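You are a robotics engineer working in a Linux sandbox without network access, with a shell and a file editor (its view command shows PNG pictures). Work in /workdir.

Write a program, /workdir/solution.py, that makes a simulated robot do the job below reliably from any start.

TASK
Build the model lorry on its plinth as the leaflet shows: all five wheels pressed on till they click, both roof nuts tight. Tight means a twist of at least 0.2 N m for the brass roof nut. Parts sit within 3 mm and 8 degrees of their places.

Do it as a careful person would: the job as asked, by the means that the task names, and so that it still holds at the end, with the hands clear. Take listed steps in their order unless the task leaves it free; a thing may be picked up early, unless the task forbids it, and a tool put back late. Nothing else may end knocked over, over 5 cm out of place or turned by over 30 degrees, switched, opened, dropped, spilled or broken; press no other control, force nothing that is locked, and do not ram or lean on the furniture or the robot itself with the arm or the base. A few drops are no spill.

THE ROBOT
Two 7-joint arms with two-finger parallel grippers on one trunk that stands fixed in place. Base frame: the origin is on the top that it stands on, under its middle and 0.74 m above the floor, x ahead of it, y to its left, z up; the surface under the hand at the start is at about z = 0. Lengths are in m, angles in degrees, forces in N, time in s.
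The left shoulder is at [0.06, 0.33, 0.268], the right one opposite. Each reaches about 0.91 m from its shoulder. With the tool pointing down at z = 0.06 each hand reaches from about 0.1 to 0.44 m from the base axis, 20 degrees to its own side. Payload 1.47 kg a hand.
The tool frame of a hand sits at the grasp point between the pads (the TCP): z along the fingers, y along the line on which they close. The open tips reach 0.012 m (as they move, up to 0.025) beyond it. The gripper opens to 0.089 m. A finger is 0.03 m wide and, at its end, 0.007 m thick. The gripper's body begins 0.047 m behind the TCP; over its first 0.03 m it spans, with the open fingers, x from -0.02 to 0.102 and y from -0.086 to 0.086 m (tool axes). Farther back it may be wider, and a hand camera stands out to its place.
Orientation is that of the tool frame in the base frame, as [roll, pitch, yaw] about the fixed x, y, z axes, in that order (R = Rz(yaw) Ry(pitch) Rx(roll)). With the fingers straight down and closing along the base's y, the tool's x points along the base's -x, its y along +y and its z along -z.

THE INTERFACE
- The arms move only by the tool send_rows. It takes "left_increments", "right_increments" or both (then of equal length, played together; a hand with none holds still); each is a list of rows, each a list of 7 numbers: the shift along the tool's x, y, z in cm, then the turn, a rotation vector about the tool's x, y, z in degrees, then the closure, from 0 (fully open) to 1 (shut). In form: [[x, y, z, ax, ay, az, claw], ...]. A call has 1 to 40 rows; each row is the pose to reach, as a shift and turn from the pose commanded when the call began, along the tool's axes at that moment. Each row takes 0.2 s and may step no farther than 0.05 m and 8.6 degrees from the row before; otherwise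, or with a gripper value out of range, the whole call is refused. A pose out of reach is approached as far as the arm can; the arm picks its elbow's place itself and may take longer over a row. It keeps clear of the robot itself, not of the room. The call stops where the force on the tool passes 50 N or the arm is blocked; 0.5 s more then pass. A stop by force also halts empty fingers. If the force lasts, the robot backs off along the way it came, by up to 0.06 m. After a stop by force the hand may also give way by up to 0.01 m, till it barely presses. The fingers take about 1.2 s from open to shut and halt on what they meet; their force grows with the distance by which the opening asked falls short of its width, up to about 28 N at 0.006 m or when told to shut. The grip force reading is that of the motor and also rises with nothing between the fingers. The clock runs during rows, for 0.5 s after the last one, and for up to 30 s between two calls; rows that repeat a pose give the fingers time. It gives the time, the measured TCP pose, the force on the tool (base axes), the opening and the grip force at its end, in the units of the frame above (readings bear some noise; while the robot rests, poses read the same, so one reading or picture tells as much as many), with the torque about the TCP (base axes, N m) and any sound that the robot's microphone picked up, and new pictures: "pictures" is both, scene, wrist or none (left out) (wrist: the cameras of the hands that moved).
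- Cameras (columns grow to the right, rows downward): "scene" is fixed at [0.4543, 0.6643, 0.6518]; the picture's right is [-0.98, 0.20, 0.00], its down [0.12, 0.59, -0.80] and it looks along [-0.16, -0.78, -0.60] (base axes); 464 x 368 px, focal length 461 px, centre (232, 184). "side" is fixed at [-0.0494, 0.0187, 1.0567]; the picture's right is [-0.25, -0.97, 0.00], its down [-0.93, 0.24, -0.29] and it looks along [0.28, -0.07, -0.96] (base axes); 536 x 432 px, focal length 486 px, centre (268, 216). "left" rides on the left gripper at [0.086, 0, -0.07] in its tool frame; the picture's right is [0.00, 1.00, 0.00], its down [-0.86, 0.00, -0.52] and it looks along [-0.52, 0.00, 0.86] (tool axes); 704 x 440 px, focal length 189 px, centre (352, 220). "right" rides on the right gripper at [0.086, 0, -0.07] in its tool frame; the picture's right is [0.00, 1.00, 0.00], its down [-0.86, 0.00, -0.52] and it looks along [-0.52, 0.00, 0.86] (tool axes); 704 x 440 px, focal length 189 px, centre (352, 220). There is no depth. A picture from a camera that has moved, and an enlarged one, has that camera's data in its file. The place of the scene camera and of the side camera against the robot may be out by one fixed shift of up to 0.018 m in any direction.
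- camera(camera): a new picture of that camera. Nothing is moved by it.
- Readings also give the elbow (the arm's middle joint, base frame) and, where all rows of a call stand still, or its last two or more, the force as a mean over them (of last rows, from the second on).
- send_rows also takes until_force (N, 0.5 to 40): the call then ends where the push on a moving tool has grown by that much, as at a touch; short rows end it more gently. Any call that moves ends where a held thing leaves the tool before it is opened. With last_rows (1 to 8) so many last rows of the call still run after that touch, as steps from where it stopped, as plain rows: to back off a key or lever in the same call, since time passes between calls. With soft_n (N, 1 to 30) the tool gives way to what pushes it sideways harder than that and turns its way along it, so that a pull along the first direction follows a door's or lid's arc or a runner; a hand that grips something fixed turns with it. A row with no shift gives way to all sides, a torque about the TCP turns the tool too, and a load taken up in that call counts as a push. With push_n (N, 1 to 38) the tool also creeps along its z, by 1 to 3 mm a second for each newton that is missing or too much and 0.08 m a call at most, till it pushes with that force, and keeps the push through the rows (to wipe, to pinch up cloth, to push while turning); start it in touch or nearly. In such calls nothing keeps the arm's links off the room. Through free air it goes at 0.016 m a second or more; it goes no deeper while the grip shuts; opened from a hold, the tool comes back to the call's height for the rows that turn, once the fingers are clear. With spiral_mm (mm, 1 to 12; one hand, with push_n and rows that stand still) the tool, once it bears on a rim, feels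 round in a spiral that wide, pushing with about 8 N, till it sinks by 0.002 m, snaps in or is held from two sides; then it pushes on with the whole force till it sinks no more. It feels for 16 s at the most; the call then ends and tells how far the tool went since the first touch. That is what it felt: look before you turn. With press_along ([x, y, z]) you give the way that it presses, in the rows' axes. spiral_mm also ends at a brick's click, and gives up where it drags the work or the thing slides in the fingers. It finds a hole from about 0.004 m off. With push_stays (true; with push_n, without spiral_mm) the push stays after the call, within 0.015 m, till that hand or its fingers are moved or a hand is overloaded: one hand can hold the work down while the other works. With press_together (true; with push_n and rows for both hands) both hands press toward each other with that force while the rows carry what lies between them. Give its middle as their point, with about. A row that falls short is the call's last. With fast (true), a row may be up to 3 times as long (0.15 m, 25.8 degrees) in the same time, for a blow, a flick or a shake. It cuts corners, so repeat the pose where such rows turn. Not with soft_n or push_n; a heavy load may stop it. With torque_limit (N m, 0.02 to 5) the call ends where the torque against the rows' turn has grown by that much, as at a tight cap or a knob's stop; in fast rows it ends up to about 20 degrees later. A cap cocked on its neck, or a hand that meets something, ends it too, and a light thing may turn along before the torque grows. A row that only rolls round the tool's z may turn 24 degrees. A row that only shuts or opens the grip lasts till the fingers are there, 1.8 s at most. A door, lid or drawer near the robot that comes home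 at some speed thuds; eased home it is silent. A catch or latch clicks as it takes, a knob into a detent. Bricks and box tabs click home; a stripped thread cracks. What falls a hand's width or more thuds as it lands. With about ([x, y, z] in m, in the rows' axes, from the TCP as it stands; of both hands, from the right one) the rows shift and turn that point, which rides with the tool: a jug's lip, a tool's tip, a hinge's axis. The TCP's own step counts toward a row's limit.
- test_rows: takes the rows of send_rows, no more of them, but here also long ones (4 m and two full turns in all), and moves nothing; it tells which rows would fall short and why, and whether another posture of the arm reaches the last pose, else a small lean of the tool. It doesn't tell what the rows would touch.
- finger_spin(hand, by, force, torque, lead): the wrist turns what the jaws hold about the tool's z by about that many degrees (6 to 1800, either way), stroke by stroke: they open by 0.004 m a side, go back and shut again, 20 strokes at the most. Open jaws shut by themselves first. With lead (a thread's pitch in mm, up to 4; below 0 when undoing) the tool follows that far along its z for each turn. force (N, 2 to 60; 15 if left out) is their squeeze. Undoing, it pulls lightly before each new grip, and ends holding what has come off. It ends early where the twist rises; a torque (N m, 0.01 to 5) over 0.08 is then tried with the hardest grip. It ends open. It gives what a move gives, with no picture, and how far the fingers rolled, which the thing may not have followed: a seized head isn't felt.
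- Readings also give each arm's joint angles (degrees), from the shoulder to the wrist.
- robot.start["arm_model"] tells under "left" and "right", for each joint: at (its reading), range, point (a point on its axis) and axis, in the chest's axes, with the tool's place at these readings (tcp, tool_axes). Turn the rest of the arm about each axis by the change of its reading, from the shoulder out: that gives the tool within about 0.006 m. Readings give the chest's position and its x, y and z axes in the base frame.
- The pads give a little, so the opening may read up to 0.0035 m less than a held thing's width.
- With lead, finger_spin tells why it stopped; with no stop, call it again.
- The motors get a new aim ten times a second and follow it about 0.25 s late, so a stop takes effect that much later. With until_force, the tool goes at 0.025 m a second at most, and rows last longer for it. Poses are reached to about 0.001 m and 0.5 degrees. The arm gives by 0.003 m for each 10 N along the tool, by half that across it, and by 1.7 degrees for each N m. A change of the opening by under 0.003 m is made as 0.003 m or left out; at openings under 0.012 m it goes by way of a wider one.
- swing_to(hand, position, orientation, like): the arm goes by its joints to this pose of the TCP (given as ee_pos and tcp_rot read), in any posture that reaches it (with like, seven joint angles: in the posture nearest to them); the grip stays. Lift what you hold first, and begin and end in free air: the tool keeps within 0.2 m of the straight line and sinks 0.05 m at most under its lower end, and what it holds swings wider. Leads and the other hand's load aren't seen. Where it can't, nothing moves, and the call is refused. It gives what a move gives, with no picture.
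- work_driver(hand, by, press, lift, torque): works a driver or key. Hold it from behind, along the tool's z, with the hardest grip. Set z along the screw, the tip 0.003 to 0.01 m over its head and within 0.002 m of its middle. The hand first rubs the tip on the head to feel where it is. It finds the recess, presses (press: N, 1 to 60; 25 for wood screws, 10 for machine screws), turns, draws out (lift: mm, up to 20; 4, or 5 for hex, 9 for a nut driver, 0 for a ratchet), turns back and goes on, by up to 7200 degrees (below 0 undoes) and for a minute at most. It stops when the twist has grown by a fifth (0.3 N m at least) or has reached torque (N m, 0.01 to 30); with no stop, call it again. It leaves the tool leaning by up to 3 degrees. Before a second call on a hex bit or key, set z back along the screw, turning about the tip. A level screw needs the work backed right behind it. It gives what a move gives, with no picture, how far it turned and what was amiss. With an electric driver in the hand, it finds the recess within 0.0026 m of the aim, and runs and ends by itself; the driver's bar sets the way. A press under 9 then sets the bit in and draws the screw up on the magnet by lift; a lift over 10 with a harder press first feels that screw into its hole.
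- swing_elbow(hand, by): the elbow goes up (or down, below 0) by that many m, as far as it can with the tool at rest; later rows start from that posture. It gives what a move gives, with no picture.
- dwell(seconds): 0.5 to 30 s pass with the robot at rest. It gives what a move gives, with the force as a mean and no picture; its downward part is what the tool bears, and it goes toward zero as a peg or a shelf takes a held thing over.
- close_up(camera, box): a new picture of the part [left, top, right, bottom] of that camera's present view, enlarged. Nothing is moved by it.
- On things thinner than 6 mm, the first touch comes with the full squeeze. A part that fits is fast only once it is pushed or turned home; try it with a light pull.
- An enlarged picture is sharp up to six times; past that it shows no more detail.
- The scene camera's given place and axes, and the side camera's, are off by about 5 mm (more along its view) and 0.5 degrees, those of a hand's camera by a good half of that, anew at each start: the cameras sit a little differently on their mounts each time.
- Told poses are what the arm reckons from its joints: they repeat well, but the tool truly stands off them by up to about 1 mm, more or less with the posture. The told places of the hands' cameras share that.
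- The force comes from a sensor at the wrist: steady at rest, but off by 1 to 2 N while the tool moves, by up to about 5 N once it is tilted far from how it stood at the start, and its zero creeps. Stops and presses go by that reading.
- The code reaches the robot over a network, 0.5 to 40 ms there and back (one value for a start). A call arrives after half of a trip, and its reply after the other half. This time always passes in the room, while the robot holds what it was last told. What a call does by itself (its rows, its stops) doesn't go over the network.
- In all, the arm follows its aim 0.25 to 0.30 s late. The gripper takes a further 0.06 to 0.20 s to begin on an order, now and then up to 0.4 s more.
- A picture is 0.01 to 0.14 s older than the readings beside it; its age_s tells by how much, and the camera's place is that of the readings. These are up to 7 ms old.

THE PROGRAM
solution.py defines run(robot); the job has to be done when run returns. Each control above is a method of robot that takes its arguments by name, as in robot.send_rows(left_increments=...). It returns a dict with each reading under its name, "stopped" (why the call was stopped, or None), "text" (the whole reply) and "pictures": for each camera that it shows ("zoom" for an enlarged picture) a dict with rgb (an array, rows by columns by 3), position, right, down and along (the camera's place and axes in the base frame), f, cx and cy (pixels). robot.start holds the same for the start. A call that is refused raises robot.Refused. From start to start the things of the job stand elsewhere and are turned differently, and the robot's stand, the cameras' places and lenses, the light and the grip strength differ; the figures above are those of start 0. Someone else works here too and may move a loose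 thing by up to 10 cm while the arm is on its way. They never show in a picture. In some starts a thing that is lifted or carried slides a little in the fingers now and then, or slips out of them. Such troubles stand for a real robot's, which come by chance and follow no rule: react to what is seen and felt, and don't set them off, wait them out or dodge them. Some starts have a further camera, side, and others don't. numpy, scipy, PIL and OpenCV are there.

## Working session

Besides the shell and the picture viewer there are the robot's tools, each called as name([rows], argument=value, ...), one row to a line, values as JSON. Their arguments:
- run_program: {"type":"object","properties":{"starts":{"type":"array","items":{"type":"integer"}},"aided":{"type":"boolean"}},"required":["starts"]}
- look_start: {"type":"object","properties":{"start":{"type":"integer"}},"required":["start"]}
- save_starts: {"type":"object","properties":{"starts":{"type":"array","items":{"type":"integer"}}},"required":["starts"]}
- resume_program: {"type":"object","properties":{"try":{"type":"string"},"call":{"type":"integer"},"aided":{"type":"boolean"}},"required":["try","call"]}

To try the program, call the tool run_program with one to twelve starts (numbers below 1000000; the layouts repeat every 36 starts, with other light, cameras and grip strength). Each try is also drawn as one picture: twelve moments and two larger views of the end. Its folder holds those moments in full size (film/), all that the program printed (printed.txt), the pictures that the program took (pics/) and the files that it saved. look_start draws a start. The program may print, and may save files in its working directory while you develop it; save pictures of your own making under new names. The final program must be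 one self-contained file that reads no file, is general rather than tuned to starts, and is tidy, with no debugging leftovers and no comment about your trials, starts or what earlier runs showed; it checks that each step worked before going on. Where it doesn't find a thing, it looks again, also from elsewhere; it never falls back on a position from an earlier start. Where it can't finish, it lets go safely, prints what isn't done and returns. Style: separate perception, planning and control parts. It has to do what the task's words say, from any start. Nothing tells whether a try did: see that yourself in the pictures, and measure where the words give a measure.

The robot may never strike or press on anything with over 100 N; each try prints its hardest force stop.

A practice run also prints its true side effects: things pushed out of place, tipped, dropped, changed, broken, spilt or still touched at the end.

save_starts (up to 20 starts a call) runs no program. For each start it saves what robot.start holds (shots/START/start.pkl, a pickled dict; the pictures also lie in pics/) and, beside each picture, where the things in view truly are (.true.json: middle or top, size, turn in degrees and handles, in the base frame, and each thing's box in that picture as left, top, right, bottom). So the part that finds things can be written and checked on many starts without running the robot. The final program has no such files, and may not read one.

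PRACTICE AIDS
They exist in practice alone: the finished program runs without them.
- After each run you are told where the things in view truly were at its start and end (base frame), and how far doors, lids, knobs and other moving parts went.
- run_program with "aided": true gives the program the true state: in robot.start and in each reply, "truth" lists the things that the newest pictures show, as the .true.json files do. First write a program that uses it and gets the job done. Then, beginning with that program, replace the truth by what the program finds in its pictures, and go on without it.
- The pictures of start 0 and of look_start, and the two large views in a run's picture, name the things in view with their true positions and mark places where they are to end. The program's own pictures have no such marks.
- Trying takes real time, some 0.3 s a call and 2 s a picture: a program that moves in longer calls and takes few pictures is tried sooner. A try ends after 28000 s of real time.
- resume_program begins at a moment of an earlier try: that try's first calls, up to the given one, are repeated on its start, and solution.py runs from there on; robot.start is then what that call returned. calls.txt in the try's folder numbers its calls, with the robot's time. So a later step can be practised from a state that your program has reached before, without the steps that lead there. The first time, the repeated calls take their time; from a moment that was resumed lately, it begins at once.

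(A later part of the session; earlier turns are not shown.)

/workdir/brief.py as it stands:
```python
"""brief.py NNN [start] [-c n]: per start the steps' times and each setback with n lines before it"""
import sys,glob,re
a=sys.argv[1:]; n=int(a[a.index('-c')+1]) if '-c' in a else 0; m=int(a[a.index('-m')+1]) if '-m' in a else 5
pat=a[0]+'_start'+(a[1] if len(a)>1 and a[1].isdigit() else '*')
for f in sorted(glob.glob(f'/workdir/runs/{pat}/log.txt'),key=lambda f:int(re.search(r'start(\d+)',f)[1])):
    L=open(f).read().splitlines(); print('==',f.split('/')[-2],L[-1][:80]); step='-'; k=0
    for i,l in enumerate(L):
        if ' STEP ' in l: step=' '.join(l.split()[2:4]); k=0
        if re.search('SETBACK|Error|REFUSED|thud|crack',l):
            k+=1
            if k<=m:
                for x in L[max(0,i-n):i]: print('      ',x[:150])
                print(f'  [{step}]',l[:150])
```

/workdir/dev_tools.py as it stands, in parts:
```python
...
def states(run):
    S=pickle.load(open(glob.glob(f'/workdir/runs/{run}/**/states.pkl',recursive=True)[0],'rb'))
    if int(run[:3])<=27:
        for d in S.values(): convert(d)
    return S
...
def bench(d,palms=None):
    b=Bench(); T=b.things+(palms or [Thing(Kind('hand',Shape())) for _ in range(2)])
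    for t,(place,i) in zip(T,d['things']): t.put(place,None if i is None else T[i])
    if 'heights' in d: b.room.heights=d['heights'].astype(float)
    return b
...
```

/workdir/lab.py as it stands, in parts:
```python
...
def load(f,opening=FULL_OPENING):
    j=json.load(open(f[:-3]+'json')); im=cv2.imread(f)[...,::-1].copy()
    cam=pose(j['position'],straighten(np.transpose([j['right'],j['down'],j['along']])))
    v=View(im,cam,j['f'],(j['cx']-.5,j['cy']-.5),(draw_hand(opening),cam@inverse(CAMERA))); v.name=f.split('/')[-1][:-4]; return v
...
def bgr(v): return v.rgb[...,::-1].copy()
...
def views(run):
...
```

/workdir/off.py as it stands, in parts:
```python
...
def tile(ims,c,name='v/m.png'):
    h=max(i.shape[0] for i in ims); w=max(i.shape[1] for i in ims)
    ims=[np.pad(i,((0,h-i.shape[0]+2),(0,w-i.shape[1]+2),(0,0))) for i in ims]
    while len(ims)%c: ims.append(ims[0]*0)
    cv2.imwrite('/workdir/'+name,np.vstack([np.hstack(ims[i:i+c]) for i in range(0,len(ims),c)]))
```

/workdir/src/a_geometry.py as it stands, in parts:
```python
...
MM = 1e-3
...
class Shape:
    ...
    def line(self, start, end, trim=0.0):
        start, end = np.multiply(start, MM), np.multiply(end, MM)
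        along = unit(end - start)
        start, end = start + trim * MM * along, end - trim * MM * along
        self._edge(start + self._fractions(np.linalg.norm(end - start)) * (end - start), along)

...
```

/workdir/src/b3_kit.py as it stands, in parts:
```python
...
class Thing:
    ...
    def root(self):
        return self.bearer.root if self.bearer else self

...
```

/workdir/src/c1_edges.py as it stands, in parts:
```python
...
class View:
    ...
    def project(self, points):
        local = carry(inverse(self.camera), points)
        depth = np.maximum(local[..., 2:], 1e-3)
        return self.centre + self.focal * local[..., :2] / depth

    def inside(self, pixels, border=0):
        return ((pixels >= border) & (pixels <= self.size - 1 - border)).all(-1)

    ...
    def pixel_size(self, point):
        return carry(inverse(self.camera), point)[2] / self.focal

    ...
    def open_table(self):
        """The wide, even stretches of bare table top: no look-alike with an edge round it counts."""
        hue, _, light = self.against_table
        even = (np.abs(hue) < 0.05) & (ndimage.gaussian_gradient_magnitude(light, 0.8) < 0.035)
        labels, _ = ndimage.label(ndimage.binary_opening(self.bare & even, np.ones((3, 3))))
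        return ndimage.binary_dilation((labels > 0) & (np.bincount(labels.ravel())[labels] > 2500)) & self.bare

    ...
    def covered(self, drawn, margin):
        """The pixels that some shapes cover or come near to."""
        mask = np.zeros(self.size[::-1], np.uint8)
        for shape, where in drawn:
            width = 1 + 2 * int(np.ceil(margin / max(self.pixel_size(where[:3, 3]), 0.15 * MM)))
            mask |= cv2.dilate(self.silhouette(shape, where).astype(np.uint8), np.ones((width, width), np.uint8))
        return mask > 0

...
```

View /workdir/v/m.png

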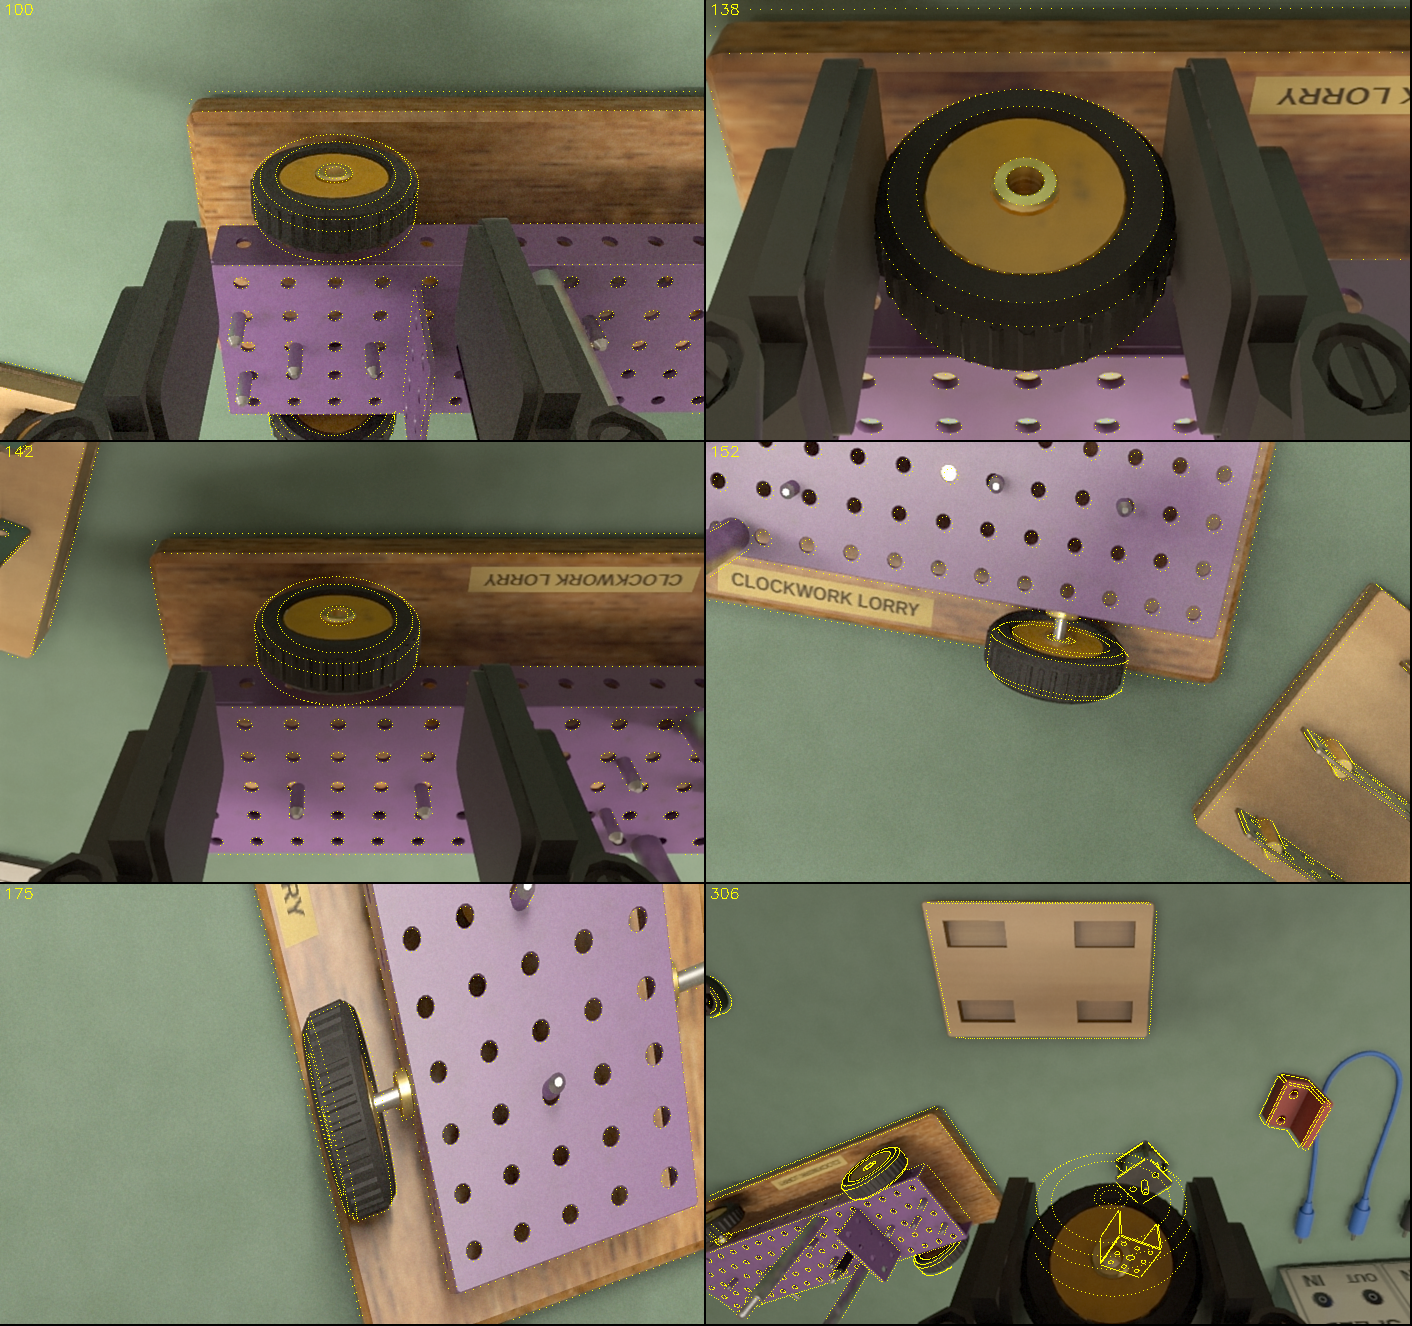

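View /workdir/runs/030_start17/film.png

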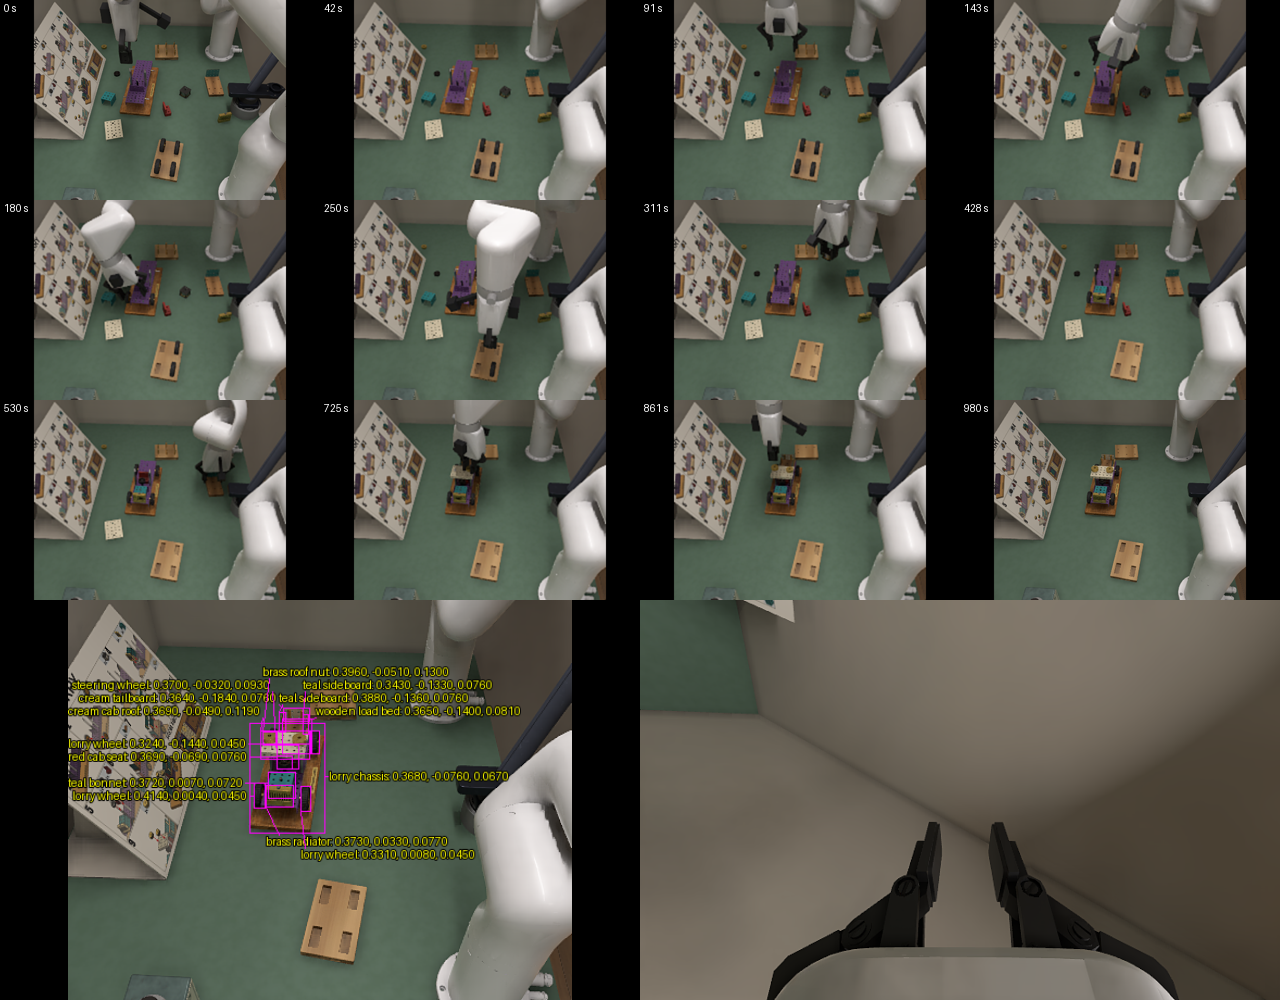

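```bash
cd /workdir && python brief.py 030 17 -c 7; python brief.py 030 12 -c 2 -m 7 | head -40;  python brief.py 030 21 -c 6 -m 1; grep -A45 "STEP 14" runs/030_start17/log.txt | grep -v measure | cut -c1-170
```

```text
== 030_start17 733 END real 1833 fitted 16
       289     measure bonnet support 0.74 missing 0.000 [ 0.2  0.1 -0.1 -0.5  0.1  0. ] err [ 0.3  0.2 -0.6]
       289   released out -0.1 aside 0.3 turn 0.5
       289   plan bonnet [225. -75.  15.] to chassis w 40.0 tip [ 0.  0. 11.] total 0.31 right lean 0 [ 57 -32   0 149   0  63  57] cost 0.09 ret 0.00 sweep 
       296     measure bonnet support 0.72 missing 0.000 [-0.2 -0.2 -0.2 -0.1  0.1  0.1] err [ 0.1 -0.1 -0.7]
       299     grip 40.0 (40.0) 27.0
       300   put right lean 0 [ 47  -1   0 121   0  60 140] cost 0.21 ret 0.00 sweep 0
       301    ! send_rows stopped in row 5 (right hand): the held thing left the tool; the commanded pose is now the measured one None
  [6 bonnet] 301 SETBACK the bonnet slipped from the right hand
       589     measure chassis support 0.77 missing 0.000 [0.3 0.1 0.  0.1 0.1 0.2] err [ 0.2  0.7 -0.9]
       591     grip 23.9 (24.2) 27.5
       592   stroke 300 z 151.2 w 23.9 [-4.5 -1.5  5.3] [-0.01, -0.06, 0.03] [ 14.  -8.  30. 138.   6.  49. 160.]
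       595     measure chassis support 0.77 missing 0.000 [-0.1 -0.   0.  -0.  -0.  -0.1] err [ 0.1  0.6 -0.9]
       597     grip 23.9 (24.2) 27.8
       598   stroke 300 z 151.2 w 23.9 [-2.7  0.9  6.4] [0.08, 0.05, 0.01] [ 12.  -8.  32. 138.   6.  49. 161.]
       601     measure chassis support 0.74 missing 0.000 [-0.1  0.1  0.  -0.1 -0.  -0. ] err [-0.   0.7 -0.9]
  [14 nut] 602 SETBACK the right hand did not arrive: None
       661     measure nut support 0.58 missing 0.000 [ 1.1 -0.6 -0.   1.2  0.4  0. ] err [ 0.4  1.  -1.5]
       661   released out 4.0 aside 0.9 turn 2.2
       661   put right lean 0 [  40   -5    0  126    0   59 -140] cost 0.11 ret 0.00 sweep 300
       667     measure chassis support 0.70 missing 0.000 [-0.   0.   0.  -0.  -0.   1.7] err [-0.3  0.6 -0.7]
       670     grip 24.8 (24.2) 27.1
       671   stroke 300 z 153.9 w 24.8 [-1.2 -5.9  6.7] [-0.15, 0.03, 0.03] [ 33.  -1.   7. 131.  -0.  50. 159.]
       674     measure chassis support 0.00 missing 0.000 [ 0.  0. -0.  0.  0. -0.] err [-0.3  0.6 -0.8]
  [15 nut] 674 SETBACK the chassis is not where it was
== 030_start12 1141 END real 2430 fitted 13
       934 STEP 7 steering wheel clock 1152.6 real 1896
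       934   plan steering wheel [645. 268.   4.] to TABLE [200.  50.   0.] w 26.0 tip [  0. -10.  10.] total 3.78 left lean 30 [ 45  10 -40 123  27  22 -30]
  [7 steering] 937 SETBACK no way for the left arm
       937 SETBACK no way for the left arm
       937   plan steering wheel [645. 268.   4.] to TABLE [200.  50.   0.] w 26.0 tip [  0. -11.  13.] total 3.77 left lean 45 [  5   6   0 126 -72  15  86]
  [7 steering] 937 SETBACK no way for the left arm
       937 SETBACK no way for the left arm
       937   plan steering wheel [645. 268.   4.] to TABLE [200.  50.   0.] w 26.0 tip [  0. -11.  13.] total 4.15 left lean 45 [ 50  10 -40 123 -60  26  92]
  [7 steering] 937 SETBACK no way for the left arm
       937 SETBACK no way for the left arm
       937   plan steering wheel [645. 268.   4.] to TABLE [200.  50.   0.] w 26.0 tip [  0. -11.  13.] total 4.11 right lean 45 [ 50  57   0  50 -39  41  58
  [7 steering] 937 SETBACK no way for the right arm
       1138   released out 0.3 aside 1.4 turn 1.6
       1138 STEP 13 roof clock 1425.1 real 2351
  [13 roof] 1138 SETBACK no roof can be brought to its place
       1138 STEP 13 roof clock 1425.1 real 2351
       1138 SETBACK no roof can be brought to its place
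  [13 roof] 1138 SETBACK no roof can be brought to its place
       1138 SETBACK no roof can be brought to its place
       1138 SETBACK no roof can be brought to its place
  [13 roof] 1138 SETBACK no roof can be brought to its place
       1138 SETBACK no roof can be brought to its place
       1138 SETBACK no roof can be brought to its place
  [13 roof] 1138 SETBACK no roof can be brought to its place
       1138 SETBACK no roof can be brought to its place
       1138 SETBACK no roof can be brought to its place
  [13 roof] 1138 SETBACK no roof can be brought to its place
       1138 SETBACK no roof can be brought to its place
       1138 SETBACK no roof can be brought to its place
  [13 roof] 1138 SETBACK no roof can be brought to its place
       1138 SETBACK no roof can be brought to its place
       1138 SETBACK no roof can be brought to its place
  [13 roof] 1138 SETBACK no roof can be brought to its place
== 030_start21 1529 END real 2966 fitted 3
       166     measure chassis support 0.71 missing 0.000 [-0.5  0.5  0.  -0.   0.2 -0. ] err [-0.8  0.  -1.3]
       169     measure wheel support 0.60 missing 0.000 [ 0.  -0.  -0.1 -0.   0.1  0.1] err [-0.8  0.3 -0.9]
       169     measure chassis support 0.69 missing 0.000 [-0.5 -0.1 -0.1  0.1 -0.2 -0. ] err [-1.4 -0.1 -1.4]
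       169     out 9.9 aside 0.5 turn 0.5 F [ 1.1 -0.2 -2.3] 
       173     measure chassis support 0.85 missing 0.000 [-1.1 -0.8 -0.1  0.1 -0.2 -0.7] err [-0.6 -0.9 -1.6]
       173     measure wheel support 0.38 missing 0.000 [0.3 1.  0.7 0.  2.6 0.7] err [-1.  -0.5  1. ]
  [3 wheel] 173 SETBACK the wheel is not where it was
534 STEP 14 nut clock 667.2 real 1124
534   plan nut [ 578. -335.    6.] to chassis w 24.2 tip [0. 0. 5.] total 0.46 right lean 0 [ -1  10   0 108   0  62  74] cost 0.18 ret 0.00 sweep 0
545     grip 24.4 (24.2) 27.7
546   put right lean 0 [  45  -12    0  133    0   59 -133] cost 0.07 ret 0.00 sweep 300
556     out 4.2 aside 0.7 turn 0.1 F [ 0.3 -0.2  0.5] touch
557     out 2.9 aside 1.1 turn 0.9 F [-0.7 -0.8  2.9] 
558   pull 3.1 160.79999999999998
559   pull 0.1 160.79999999999998
560   pull -2.0 160.79999999999998
561   pull -4.8999999999999995 160.79999999999998
564   released out 3.6 aside 1.7 turn 2.5
564   put right lean 0 [  45  -12    0  133    0   59 -135] cost 0.10 ret 0.00 sweep 300
573     grip 24.4 (24.2) 28.1
574   stroke 300 z 154.2 w 24.4 [-3.2 -2.5  6.4] [-0.03, -0.04, 0.03] [ 22.  -8.  23. 138.   4.  49. 162.]
579     grip 23.9 (24.2) 27.7
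580   stroke 300 z 151.1 w 23.9 [-2.2 -0.7  3.8] [0.02, 0.0, 0.03] [ 19.  -8.  26. 138.   5.  49. 161.]
585     grip 23.9 (24.2) 28.3
586   stroke 300 z 151.9 w 23.9 [-2.4 -1.7  4.6] [0.03, -0.03, 0.03] [ 15.  -8.  30. 138.   5.  49. 161.]
591     grip 23.9 (24.2) 27.5
592   stroke 300 z 151.2 w 23.9 [-4.5 -1.5  5.3] [-0.01, -0.06, 0.03] [ 14.  -8.  30. 138.   6.  49. 160.]
597     grip 23.9 (24.2) 27.8
598   stroke 300 z 151.2 w 23.9 [-2.7  0.9  6.4] [0.08, 0.05, 0.01] [ 12.  -8.  32. 138.   6.  49. 161.]
602 SETBACK the right hand did not arrive: None
602   put right lean 0 [  45  -12    0  133    0   59 -105] cost 0.19 ret 0.00 sweep 270
612     grip 23.9 (24.2) 27.9
613   stroke 270 z 154.3 w 23.9 [-3.6 -3.7  7.6] [-0.05, 0.02, 0.03] [ 22.  -8.  22. 138.   4.  50. 162.]
618     grip 23.9 (24.2) 27.3
619   stroke 106 z 151.7 w 23.9 [-0.8 -0.9 -0.1] [-0.01, -0.09, -0.09] [ 31.  -7.  13. 138.   2.  49.  -1.]
```

```bash
cd /workdir && awk '$1>=602' runs/030_start17/log.txt | grep -v "grip " | cut -c1-150; grep -n "measure chassis" runs/030_start17/log.txt | awk -F'[][]' '{split($2,a," "); if (a[1]*a[1]+a[2]*a[2]>4) print $0}' | cut -c1-120; grep -B1 -A3 -E "plan chassis|forgot" runs/030_start17/log.txt | cut -c1-150
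```

```text
602 SETBACK the right hand did not arrive: None
602   put right lean 0 [  45  -12    0  133    0   59 -105] cost 0.19 ret 0.00 sweep 270
609     measure chassis support 0.71 missing 0.000 [ 0.1 -0.2 -0.   0.  -0.3  0. ] err [-0.   0.5 -0.8]
613   stroke 270 z 154.3 w 23.9 [-3.6 -3.7  7.6] [-0.05, 0.02, 0.03] [ 22.  -8.  22. 138.   4.  50. 162.]
616     measure chassis support 0.71 missing 0.000 [ 0.1 -0.2 -0.1 -0.1  0.2  0. ] err [ 0.1  0.3 -0.9]
619    ! send_rows stopped in row 6 (right hand): the torque grew by the amount asked; the commanded pose is now the measured one None
619   stroke 106 z 151.7 w 23.9 [-0.8 -0.9 -0.1] [-0.01, -0.09, -0.09] [ 31.  -7.  13. 138.   2.  49.  -1.]
622     measure chassis support 0.71 missing 0.000 [-0.   0.2 -0.1  0.  -0.   0.1] err [ 0.1  0.5 -0.9]
625    ! send_rows stopped in row 28 (right hand): the torque grew by the amount asked; the commanded pose is now the measured on None
625   stroke 76 z 149.0 w 24.8 [-0.1  0.9  0.9] [0.07, -0.01, -0.1] [ 33.  -7.  12. 139.   2.  48. -31.]
628     measure chassis support 0.71 missing 0.000 [0.2 0.1 0.1 0.  0.  0. ] err [ 0.4  0.6 -0.9]
631     measure nut support 0.50 missing 0.000 [-0.2 -0.4 -0.2 -0.1  1.1  0. ] 
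631   released out -0.2 aside 0.4 turn 1.1
631 STEP 15 nut clock 816.7 real 1527
631   plan nut [ 650. -320.    6.] to chassis w 24.2 tip [0. 0. 5.] total 1.21 right lean 0 [ 1 24  0 88  0 68 61] cost 0.92 ret 0.00 sweep 0
639     measure nut support 0.46 missing 0.000 [ 1.  -0.1 -0.  -0.  -0.2  0. ] err [ 0.4 -0.2 -0.5]
643   put right lean 0 [  40   -5    0  126    0   59 -138] cost 0.07 ret 0.00 sweep 300
649     measure nut support 0.52 missing 0.000 [ 0.1  0.  -0.6  0.  -0.3 -0. ] err [ 1.   0.1 -0.5]
649     measure chassis support 0.81 missing 0.021 [-1.  -0.7 -0.   0.   0.   1.7] err [-0.6 -0.2 -0.8]
651     measure nut support 0.48 missing 0.000 [ 0.1  0.1 -0.2 -0.1 -0.5 -0. ] err [ 1.  -0.4 -1. ]
651     measure chassis support 0.46 missing 0.000 [ 0.4  1.2  0.  -0.   0.1 -4.3] err [-0.2  1.1 -0.8]
653     out 5.2 aside 0.5 turn 0.1 F [-1.1 -0.7  2.4] 
654     out 4.0 aside 1.4 turn 0.8 F [-1.1  1.8  2.6] 
655   pull 2.6999999999999997 158.29999999999998
656   pull 0.8 158.29999999999998
657   pull -1.4 158.29999999999998
658   pull -3.4 158.29999999999998
661     measure chassis support 0.72 missing 0.002 [-0.2 -0.4 -0.  -0.1 -0.2  2.5] err [-0.3  0.7 -0.8]
661     measure nut support 0.58 missing 0.000 [ 1.1 -0.6 -0.   1.2  0.4  0. ] err [ 0.4  1.  -1.5]
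661   released out 4.0 aside 0.9 turn 2.2
661   put right lean 0 [  40   -5    0  126    0   59 -140] cost 0.11 ret 0.00 sweep 300
667     measure chassis support 0.70 missing 0.000 [-0.   0.   0.  -0.  -0.   1.7] err [-0.3  0.6 -0.7]
671   stroke 300 z 153.9 w 24.8 [-1.2 -5.9  6.7] [-0.15, 0.03, 0.03] [ 33.  -1.   7. 131.  -0.  50. 159.]
674     measure chassis support 0.00 missing 0.000 [ 0.  0. -0.  0.  0. -0.] err [-0.3  0.6 -0.8]
674 SETBACK the chassis is not where it was
678   identify 0.66 chassis [369. -77.  56.] [0. 0. 1.] |
678   put right lean 0 [  40   -5    0  126    0   59 -110] cost 0.18 ret 0.00 sweep 270
684     measure chassis support 0.68 missing 0.000 [-0.3 -0.1  0.2  0.  -0.1 -0. ] err [ 0.2  0.3 -0.6]
688   stroke 270 z 154.4 w 24.8 [-3.  -2.3  6.3] [-0.03, 0.02, 0.03] [ 33.  -1.   7. 131.   0.  50. 160.]
691     measure chassis support 0.74 missing 0.000 [ 0.   0.1 -0.4 -0.1  0.  -0.2] err [ 0.2  0.5 -1. ]
694   stroke 270 z 151.5 w 24.8 [-1.8 -2.3  4.4] [0.0, 0.01, 0.02] [ 29.  -1.  11. 131.   0.  50. 160.]
697     measure chassis support 0.71 missing 0.000 [-0.1  0.3  0.1  0.3  0.1  0.2] err [ 0.1  0.7 -0.9]
700   stroke 270 z 151.8 w 24.8 [-1.7 -2.2  4.3] [0.03, 0.04, -0.01] [ 25.  -1.  14. 131.   0.  50. 160.]
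703     measure chassis support 0.73 missing 0.000 [ 0.3 -0.3 -0.1 -0.2 -0.1 -0.1] err [ 0.4  0.5 -0.9]
706   stroke 270 z 151.8 w 24.8 [-3.1 -3.6  4.7] [-0.06, 0.02, 0.01] [ 23.  -1.  17. 131.   0.  50. 160.]
709     measure chassis support 0.71 missing 0.000 [-0.1 -0.2  0.2  0.2 -0.   0.1] err [ 0.4  0.3 -0.8]
712   stroke 270 z 151.8 w 24.8 [-3.2 -2.5  6.4] [-0.03, -0.01, 0.03] [ 21.  -1.  18. 131.   1.  49. 159.]
715     measure chassis support 0.74 missing 0.000 [-0.2  0.2 -0.2 -0.1  0.  -0.1] err [ 0.2  0.5 -1. ]
718    ! send_rows stopped in row 12 (right hand): the torque grew by the amount asked; the commanded pose is now the measured on None
718   stroke 224 z 150.6 w 23.9 [0.2 0.9 0.2] [0.04, -0.08, 0.01] [ 21.  -0.  19. 131.   0.  50. 114.]
721     measure chassis support 0.74 missing 0.000 [ 0.2 -0.2  0.1 -0.1 -0.2 -0.1] err [ 0.4 -0.7 -0.8]
724    ! send_rows stopped in row 34 (right hand): the torque grew by the amount asked; the commanded pose is now the measured on None
724   stroke 96 z 149.0 w 24.8 [-0.3  0.6  0.6] [0.08, -0.03, -0.14] [ 22.  -0.  18. 131.   0.  49. -14.]
727     measure chassis support 0.74 missing 0.000 [-0.   0.3 -0.2  0.1  0.2  0.2] err [ 0.4 -0.4 -1. ]
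730     measure nut support 0.60 missing 0.000 [-0.7  0.4  0.6  0.4  1.4 -0. ] err [-1.   0.7  0.9]
730   released out 0.6 aside 0.8 turn 1.5
733 END real 1833 fitted 16
36 STEP 0 wheel clock 42.2 real 97
36   plan chassis [385. -76.  66.] to TABLE [368. -76.  56.] w 63.5 tip [  8.   0. -15.] total 0.15 right lean 0 [ 37 -11   0 131   0  59 131] cost 0.
42     measure chassis support 0.77 missing 0.000 [-0.4 -0.8 -0.4 -0.1  0.1 -0. ] err [-0.3  0.  -1.1]
45     grip 63.7 (63.5) 27.6
52     measure chassis support 0.77 missing 0.001 [ 0.1  0.4 -0.3 -0.1 -0.1 -0.1] err [-0.3 -0.2 -1. ]
```

```bash
cd /workdir && grep -E "identify|STEP|forgot" runs/030_start12/log.txt | head -34 | cut -c1-110; awk '$1>=255 && $1<=289' runs/030_start17/log.txt | cut -c1-150 | grep -v measure; export OMP_NUM_THREADS=1; python - <<'E'
from lab import *
V=views('030_start12')
W=[v for v in V if v.d['call']<60]
print([(v.d['call'],int(v.focal)) for v in W])
import dev_tools as D
ims=[]
for v in W:
    if v.focal<200 and len(ims)<6:
        im=bgr(v); cv2.putText(im,str(v.d['call']),(3,14),0,.5,(0,255,255)); ims.append(im)
tile(ims,2)
E
```

```text
6   identify 0.56 seat [308. 296.  -0.] [0. 0. 1.] | 0.18 radiator
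7   identify 0.59 wheel rack [316. 157.   0.] [0. 0. 1.] | 0.08 load bed
8   identify 0.74 roof [476.  26.   0.] [0. 0. 1.] | 0.08 load bed
9   identify 0.23 chassis [294. -52.  56.] [0. 0. 1.] | 0.0 board rack
9   identify 0.69 board rack [ 286. -266.    0.] [0. 0. 1.] | 0.15 load bed
10   identify 0.58 nut [ 577. -360.    0.] [0. 0. 1.] | 0.0 chassis
11   identify 0.74 load bed [ 447. -291.    0.] [0. 0. 1.] | 0.0 chassis
12   identify 0.72 bonnet [74. 76. -0.] [0. 0. 1.] | 0.09 clockwork unit
15   identify 0.84 chassis [279. -66.  56.] [0. 0. 1.] | 0.0 clockwork unit
16   identify 0.61 radiator [561. 202.  -0.] [0. 0. 1.] | 0.08 clockwork unit
17   identify 0.38 steering wheel [649. 269.   0.] [0. 0. 1.] | 0.0 clockwork unit
18   identify 0.54 clockwork unit [449. 225.   0.] [0. 0. 1.] | 0.0 steering wheel
31   identify 0.49 nut [ 183. -371.    0.] [0. 0. 1.] |
74   identify 0.35 steering wheel [646. 270.   0.] [0. 0. 1.] |
81   identify 0.39 steering wheel [647. 271.   0.] [0. 0. 1.] |
81 STEP 0 wheel clock 98.4 real 189
87   identify 0.38 steering wheel [649. 270.   0.] [0. 0. 1.] |
140   identify 0.41 steering wheel [649. 271.   0.] [0. 0. 1.] |
145   identify 0.34 steering wheel [647. 269.   0.] [0. 0. 1.] |
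178   identify 0.38 steering wheel [649. 270.   0.] [0. 0. 1.] |
231   identify 0.41 steering wheel [648. 271.   0.] [0. 0. 1.] |
236   identify 0.34 steering wheel [646. 269.   0.] [0. 0. 1.] |
251 STEP 1 wheel clock 321.1 real 519
259   identify 0.38 steering wheel [650. 270.   0.] [0. 0. 1.] |
312   identify 0.35 steering wheel [646. 270.   0.] [0. 0. 1.] |
320   identify 0.41 steering wheel [649. 270.   0.] [0. 0. 1.] |
352   identify 0.39 steering wheel [650. 270.   0.] [0. 0. 1.] |
404   identify 0.34 steering wheel [647. 269.   0.] [0. 0. 1.] |
411   identify 0.41 steering wheel [648. 271.   0.] [0. 0. 1.] |
424 STEP 2 wheel clock 537.6 real 866
432   identify 0.37 steering wheel [649. 270.   0.] [0. 0. 1.] |
485   identify 0.39 steering wheel [648. 271.   0.] [0. 0. 1.] |
490   identify 0.35 steering wheel [647. 269.   0.] [0. 0. 1.] |
526   identify 0.38 steering wheel [649. 270.   0.] [0. 0. 1.] |
260     out 17.3 aside 0.5 turn 0.4 F [ 0.   0.  -0.5] 
262     out 0.4 aside 0.1 turn 0.2 F [-0.4 -0.4  0.4] touch
265   released out 0.4 aside 0.3 turn 0.7
265 STEP 6 bonnet clock 347.7 real 578
265   plan bonnet [496. -11.  16.] to TABLE [225. -75.   0.] w 39.0 tip [ 0. -8. 19.] total 2.76 right lean 0 [  37   13    0  103    0   63 -128] cos
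276     grip 38.9 (39.0) 27.9
277   put right lean 0 [ 58 -31   0 148   0  62 -32] cost 0.05 ret 0.00 sweep 0
284     out 10.1 aside 0.2 turn 0.3 F [-0.1 -0.2 -0.8] 
286     out -0.3 aside 0.1 turn 0.2 F [ 0.  -0.2  0.3] touch
289   released out -0.1 aside 0.3 turn 0.5
289   plan bonnet [225. -75.  15.] to chassis w 40.0 tip [ 0.  0. 11.] total 0.31 right lean 0 [ 57 -32   0 149   0  63  57] cost 0.09 ret 0.00 sweep 
[(4, 710), (5, 188), (6, 1123), (7, 649), (8, 978), (9, 561), (10, 1123), (11, 1127), (12, 1123), (14, 188), (15, 627), (16, 1136), (17, 1123), (18, 1127), (19, 1127), (20, 1123), (21, 639), (23, 188), (24, 1123), (25, 1136), (29, 710), (30, 188), (31, 1123), (33, 188), (35, 188), (36, 489), (38, 188), (40, 188), (41, 588), (43, 188), (47, 188), (49, 188), (51, 188), (53, 188), (54, 578), (56, 188), (58, 188), (59, 1108)]
```

View /workdir/v/m.png

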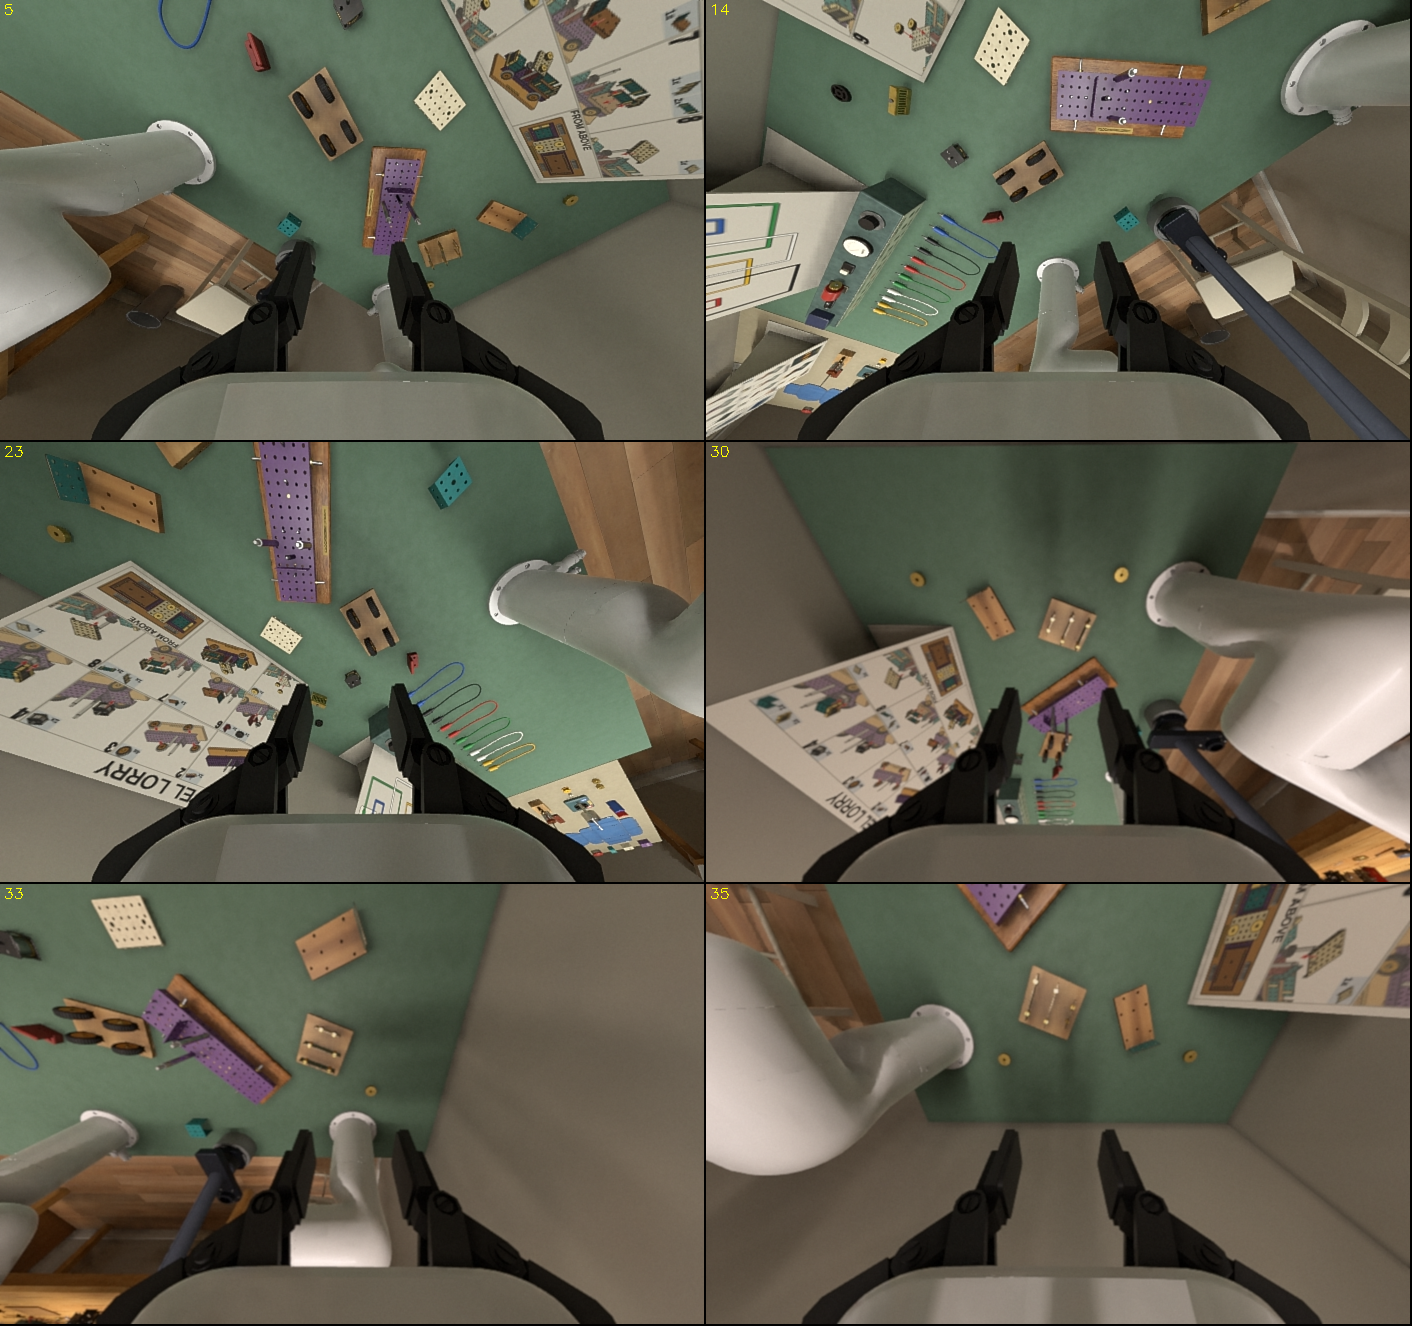

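```bash
cd /workdir && export OMP_NUM_THREADS=1; cat > exp/col.py <<'E'
from lab import *
import dev_tools as D
def balance(v):
    tone=np.log(cv2.GaussianBlur(v.rgb.astype(np.float32),(0,0),1.0)+4)
    return np.median(tone[v.open_table],0) if v.open_table.sum()>3000 else None
def shown(b,v,t):
    core=v.core(t.kind.shape,t.pose,.7*MM)&~v.fingers
    px=np.argwhere(core)[:,::-1]
    if len(px)<30: return px[:0]
    eye=v.camera[:3,3]; d=np.linalg.norm(t.middle-eye)
    near=[(o.kind.shape,o.pose) for o in b.placed if o is not t and o is not t.bearer and o is not t.root and np.linalg.norm(o.middle-eye)<d]
    if near: core&=~v.covered(near,.5*MM)
    return np.argwhere(core)
out=[]
runs=sys.argv[1:]
for run in runs:
    V=views(run); bal={}
    end=D.states(run)['end'] if run[:3]=='026' else None
    for k,v in enumerate(V[:260]):
        if v.focal<200:
            w=balance(v)
            if w is not None: bal[v.d['side']]=w
            if end is None: continue
        if v.d['side'] not in bal or (k%2 and end is None): continue
        b=D.bench(end or v.d['state'])
        tone=np.log(cv2.GaussianBlur(v.rgb.astype(np.float32),(0,0),1.0)+4)-bal[v.d['side']]
        for t in b.placed:
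            if t.root.kind.name=='hand' or not v.inside(v.project(t.middle),10) or v.pixel_size(t.middle)>1.3*MM or v.pixel_size(t.middle)<.05*MM: continue
            px=shown(b,v,t)
            if len(px)>60:
                px=px[np.random.choice(len(px),150)]; out.append((run,v.d['call'],t.kind.name,tone[px[:,0],px[:,1]]))
pickle.dump(out,open('/tmp/col_%s.pkl'%runs[0],'wb')); print(len(out))
E
(timeout 550 python -m exp.col 030_start{17,12,0,21} & timeout 550 python -m exp.col 026_start{1,2,3,4,6,9,10,14,15,16,24,27}; wait); python - <<'E'
import pickle,glob,numpy as np,cv2,collections
D=collections.defaultdict(list)
for f in glob.glob('/tmp/col_*.pkl'):
    for r,c,k,t in pickle.load(open(f,'rb')): D[k].append(t)
ims=[]
for k,T in D.items():
    T=np.vstack(T); u,w,l=T[:,0]-T[:,1],T[:,2]-T[:,1],T[:,1]
    row=[]
    for x,y,xr,yr in ((u,w,(-1.5,2),(-2,1.5)),(u-w,l,(-1.5,2.5),(-2.5,1.5))):
        H=np.histogram2d(y,x,[110,110],[yr,xr])[0][::-1]; im=cv2.applyColorMap((255*(H/H.max())**.4).astype(np.uint8),cv2.COLORMAP_INFERNO); im=cv2.resize(im,(220,220),interpolation=0)
        for g in np.arange(-2.5,3,.5):
            X=int((g-xr[0])/(xr[1]-xr[0])*220); Y=int(220-(g-yr[0])/(yr[1]-yr[0])*220); c=(255,255,255) if g==0 else (70,70,70)
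            cv2.line(im,(X,0),(X,220),c); cv2.line(im,(0,Y),(220,Y),c)
        row.append(im)
    im=np.hstack(row); cv2.putText(im,k,(3,14),0,.5,(0,255,255)); ims.append(im)
import off; off.tile(ims,3)
E
```

```text
461bash:  5898 Killed                     timeout 550 python -m exp.col 030_start{17,12,0,21}
```

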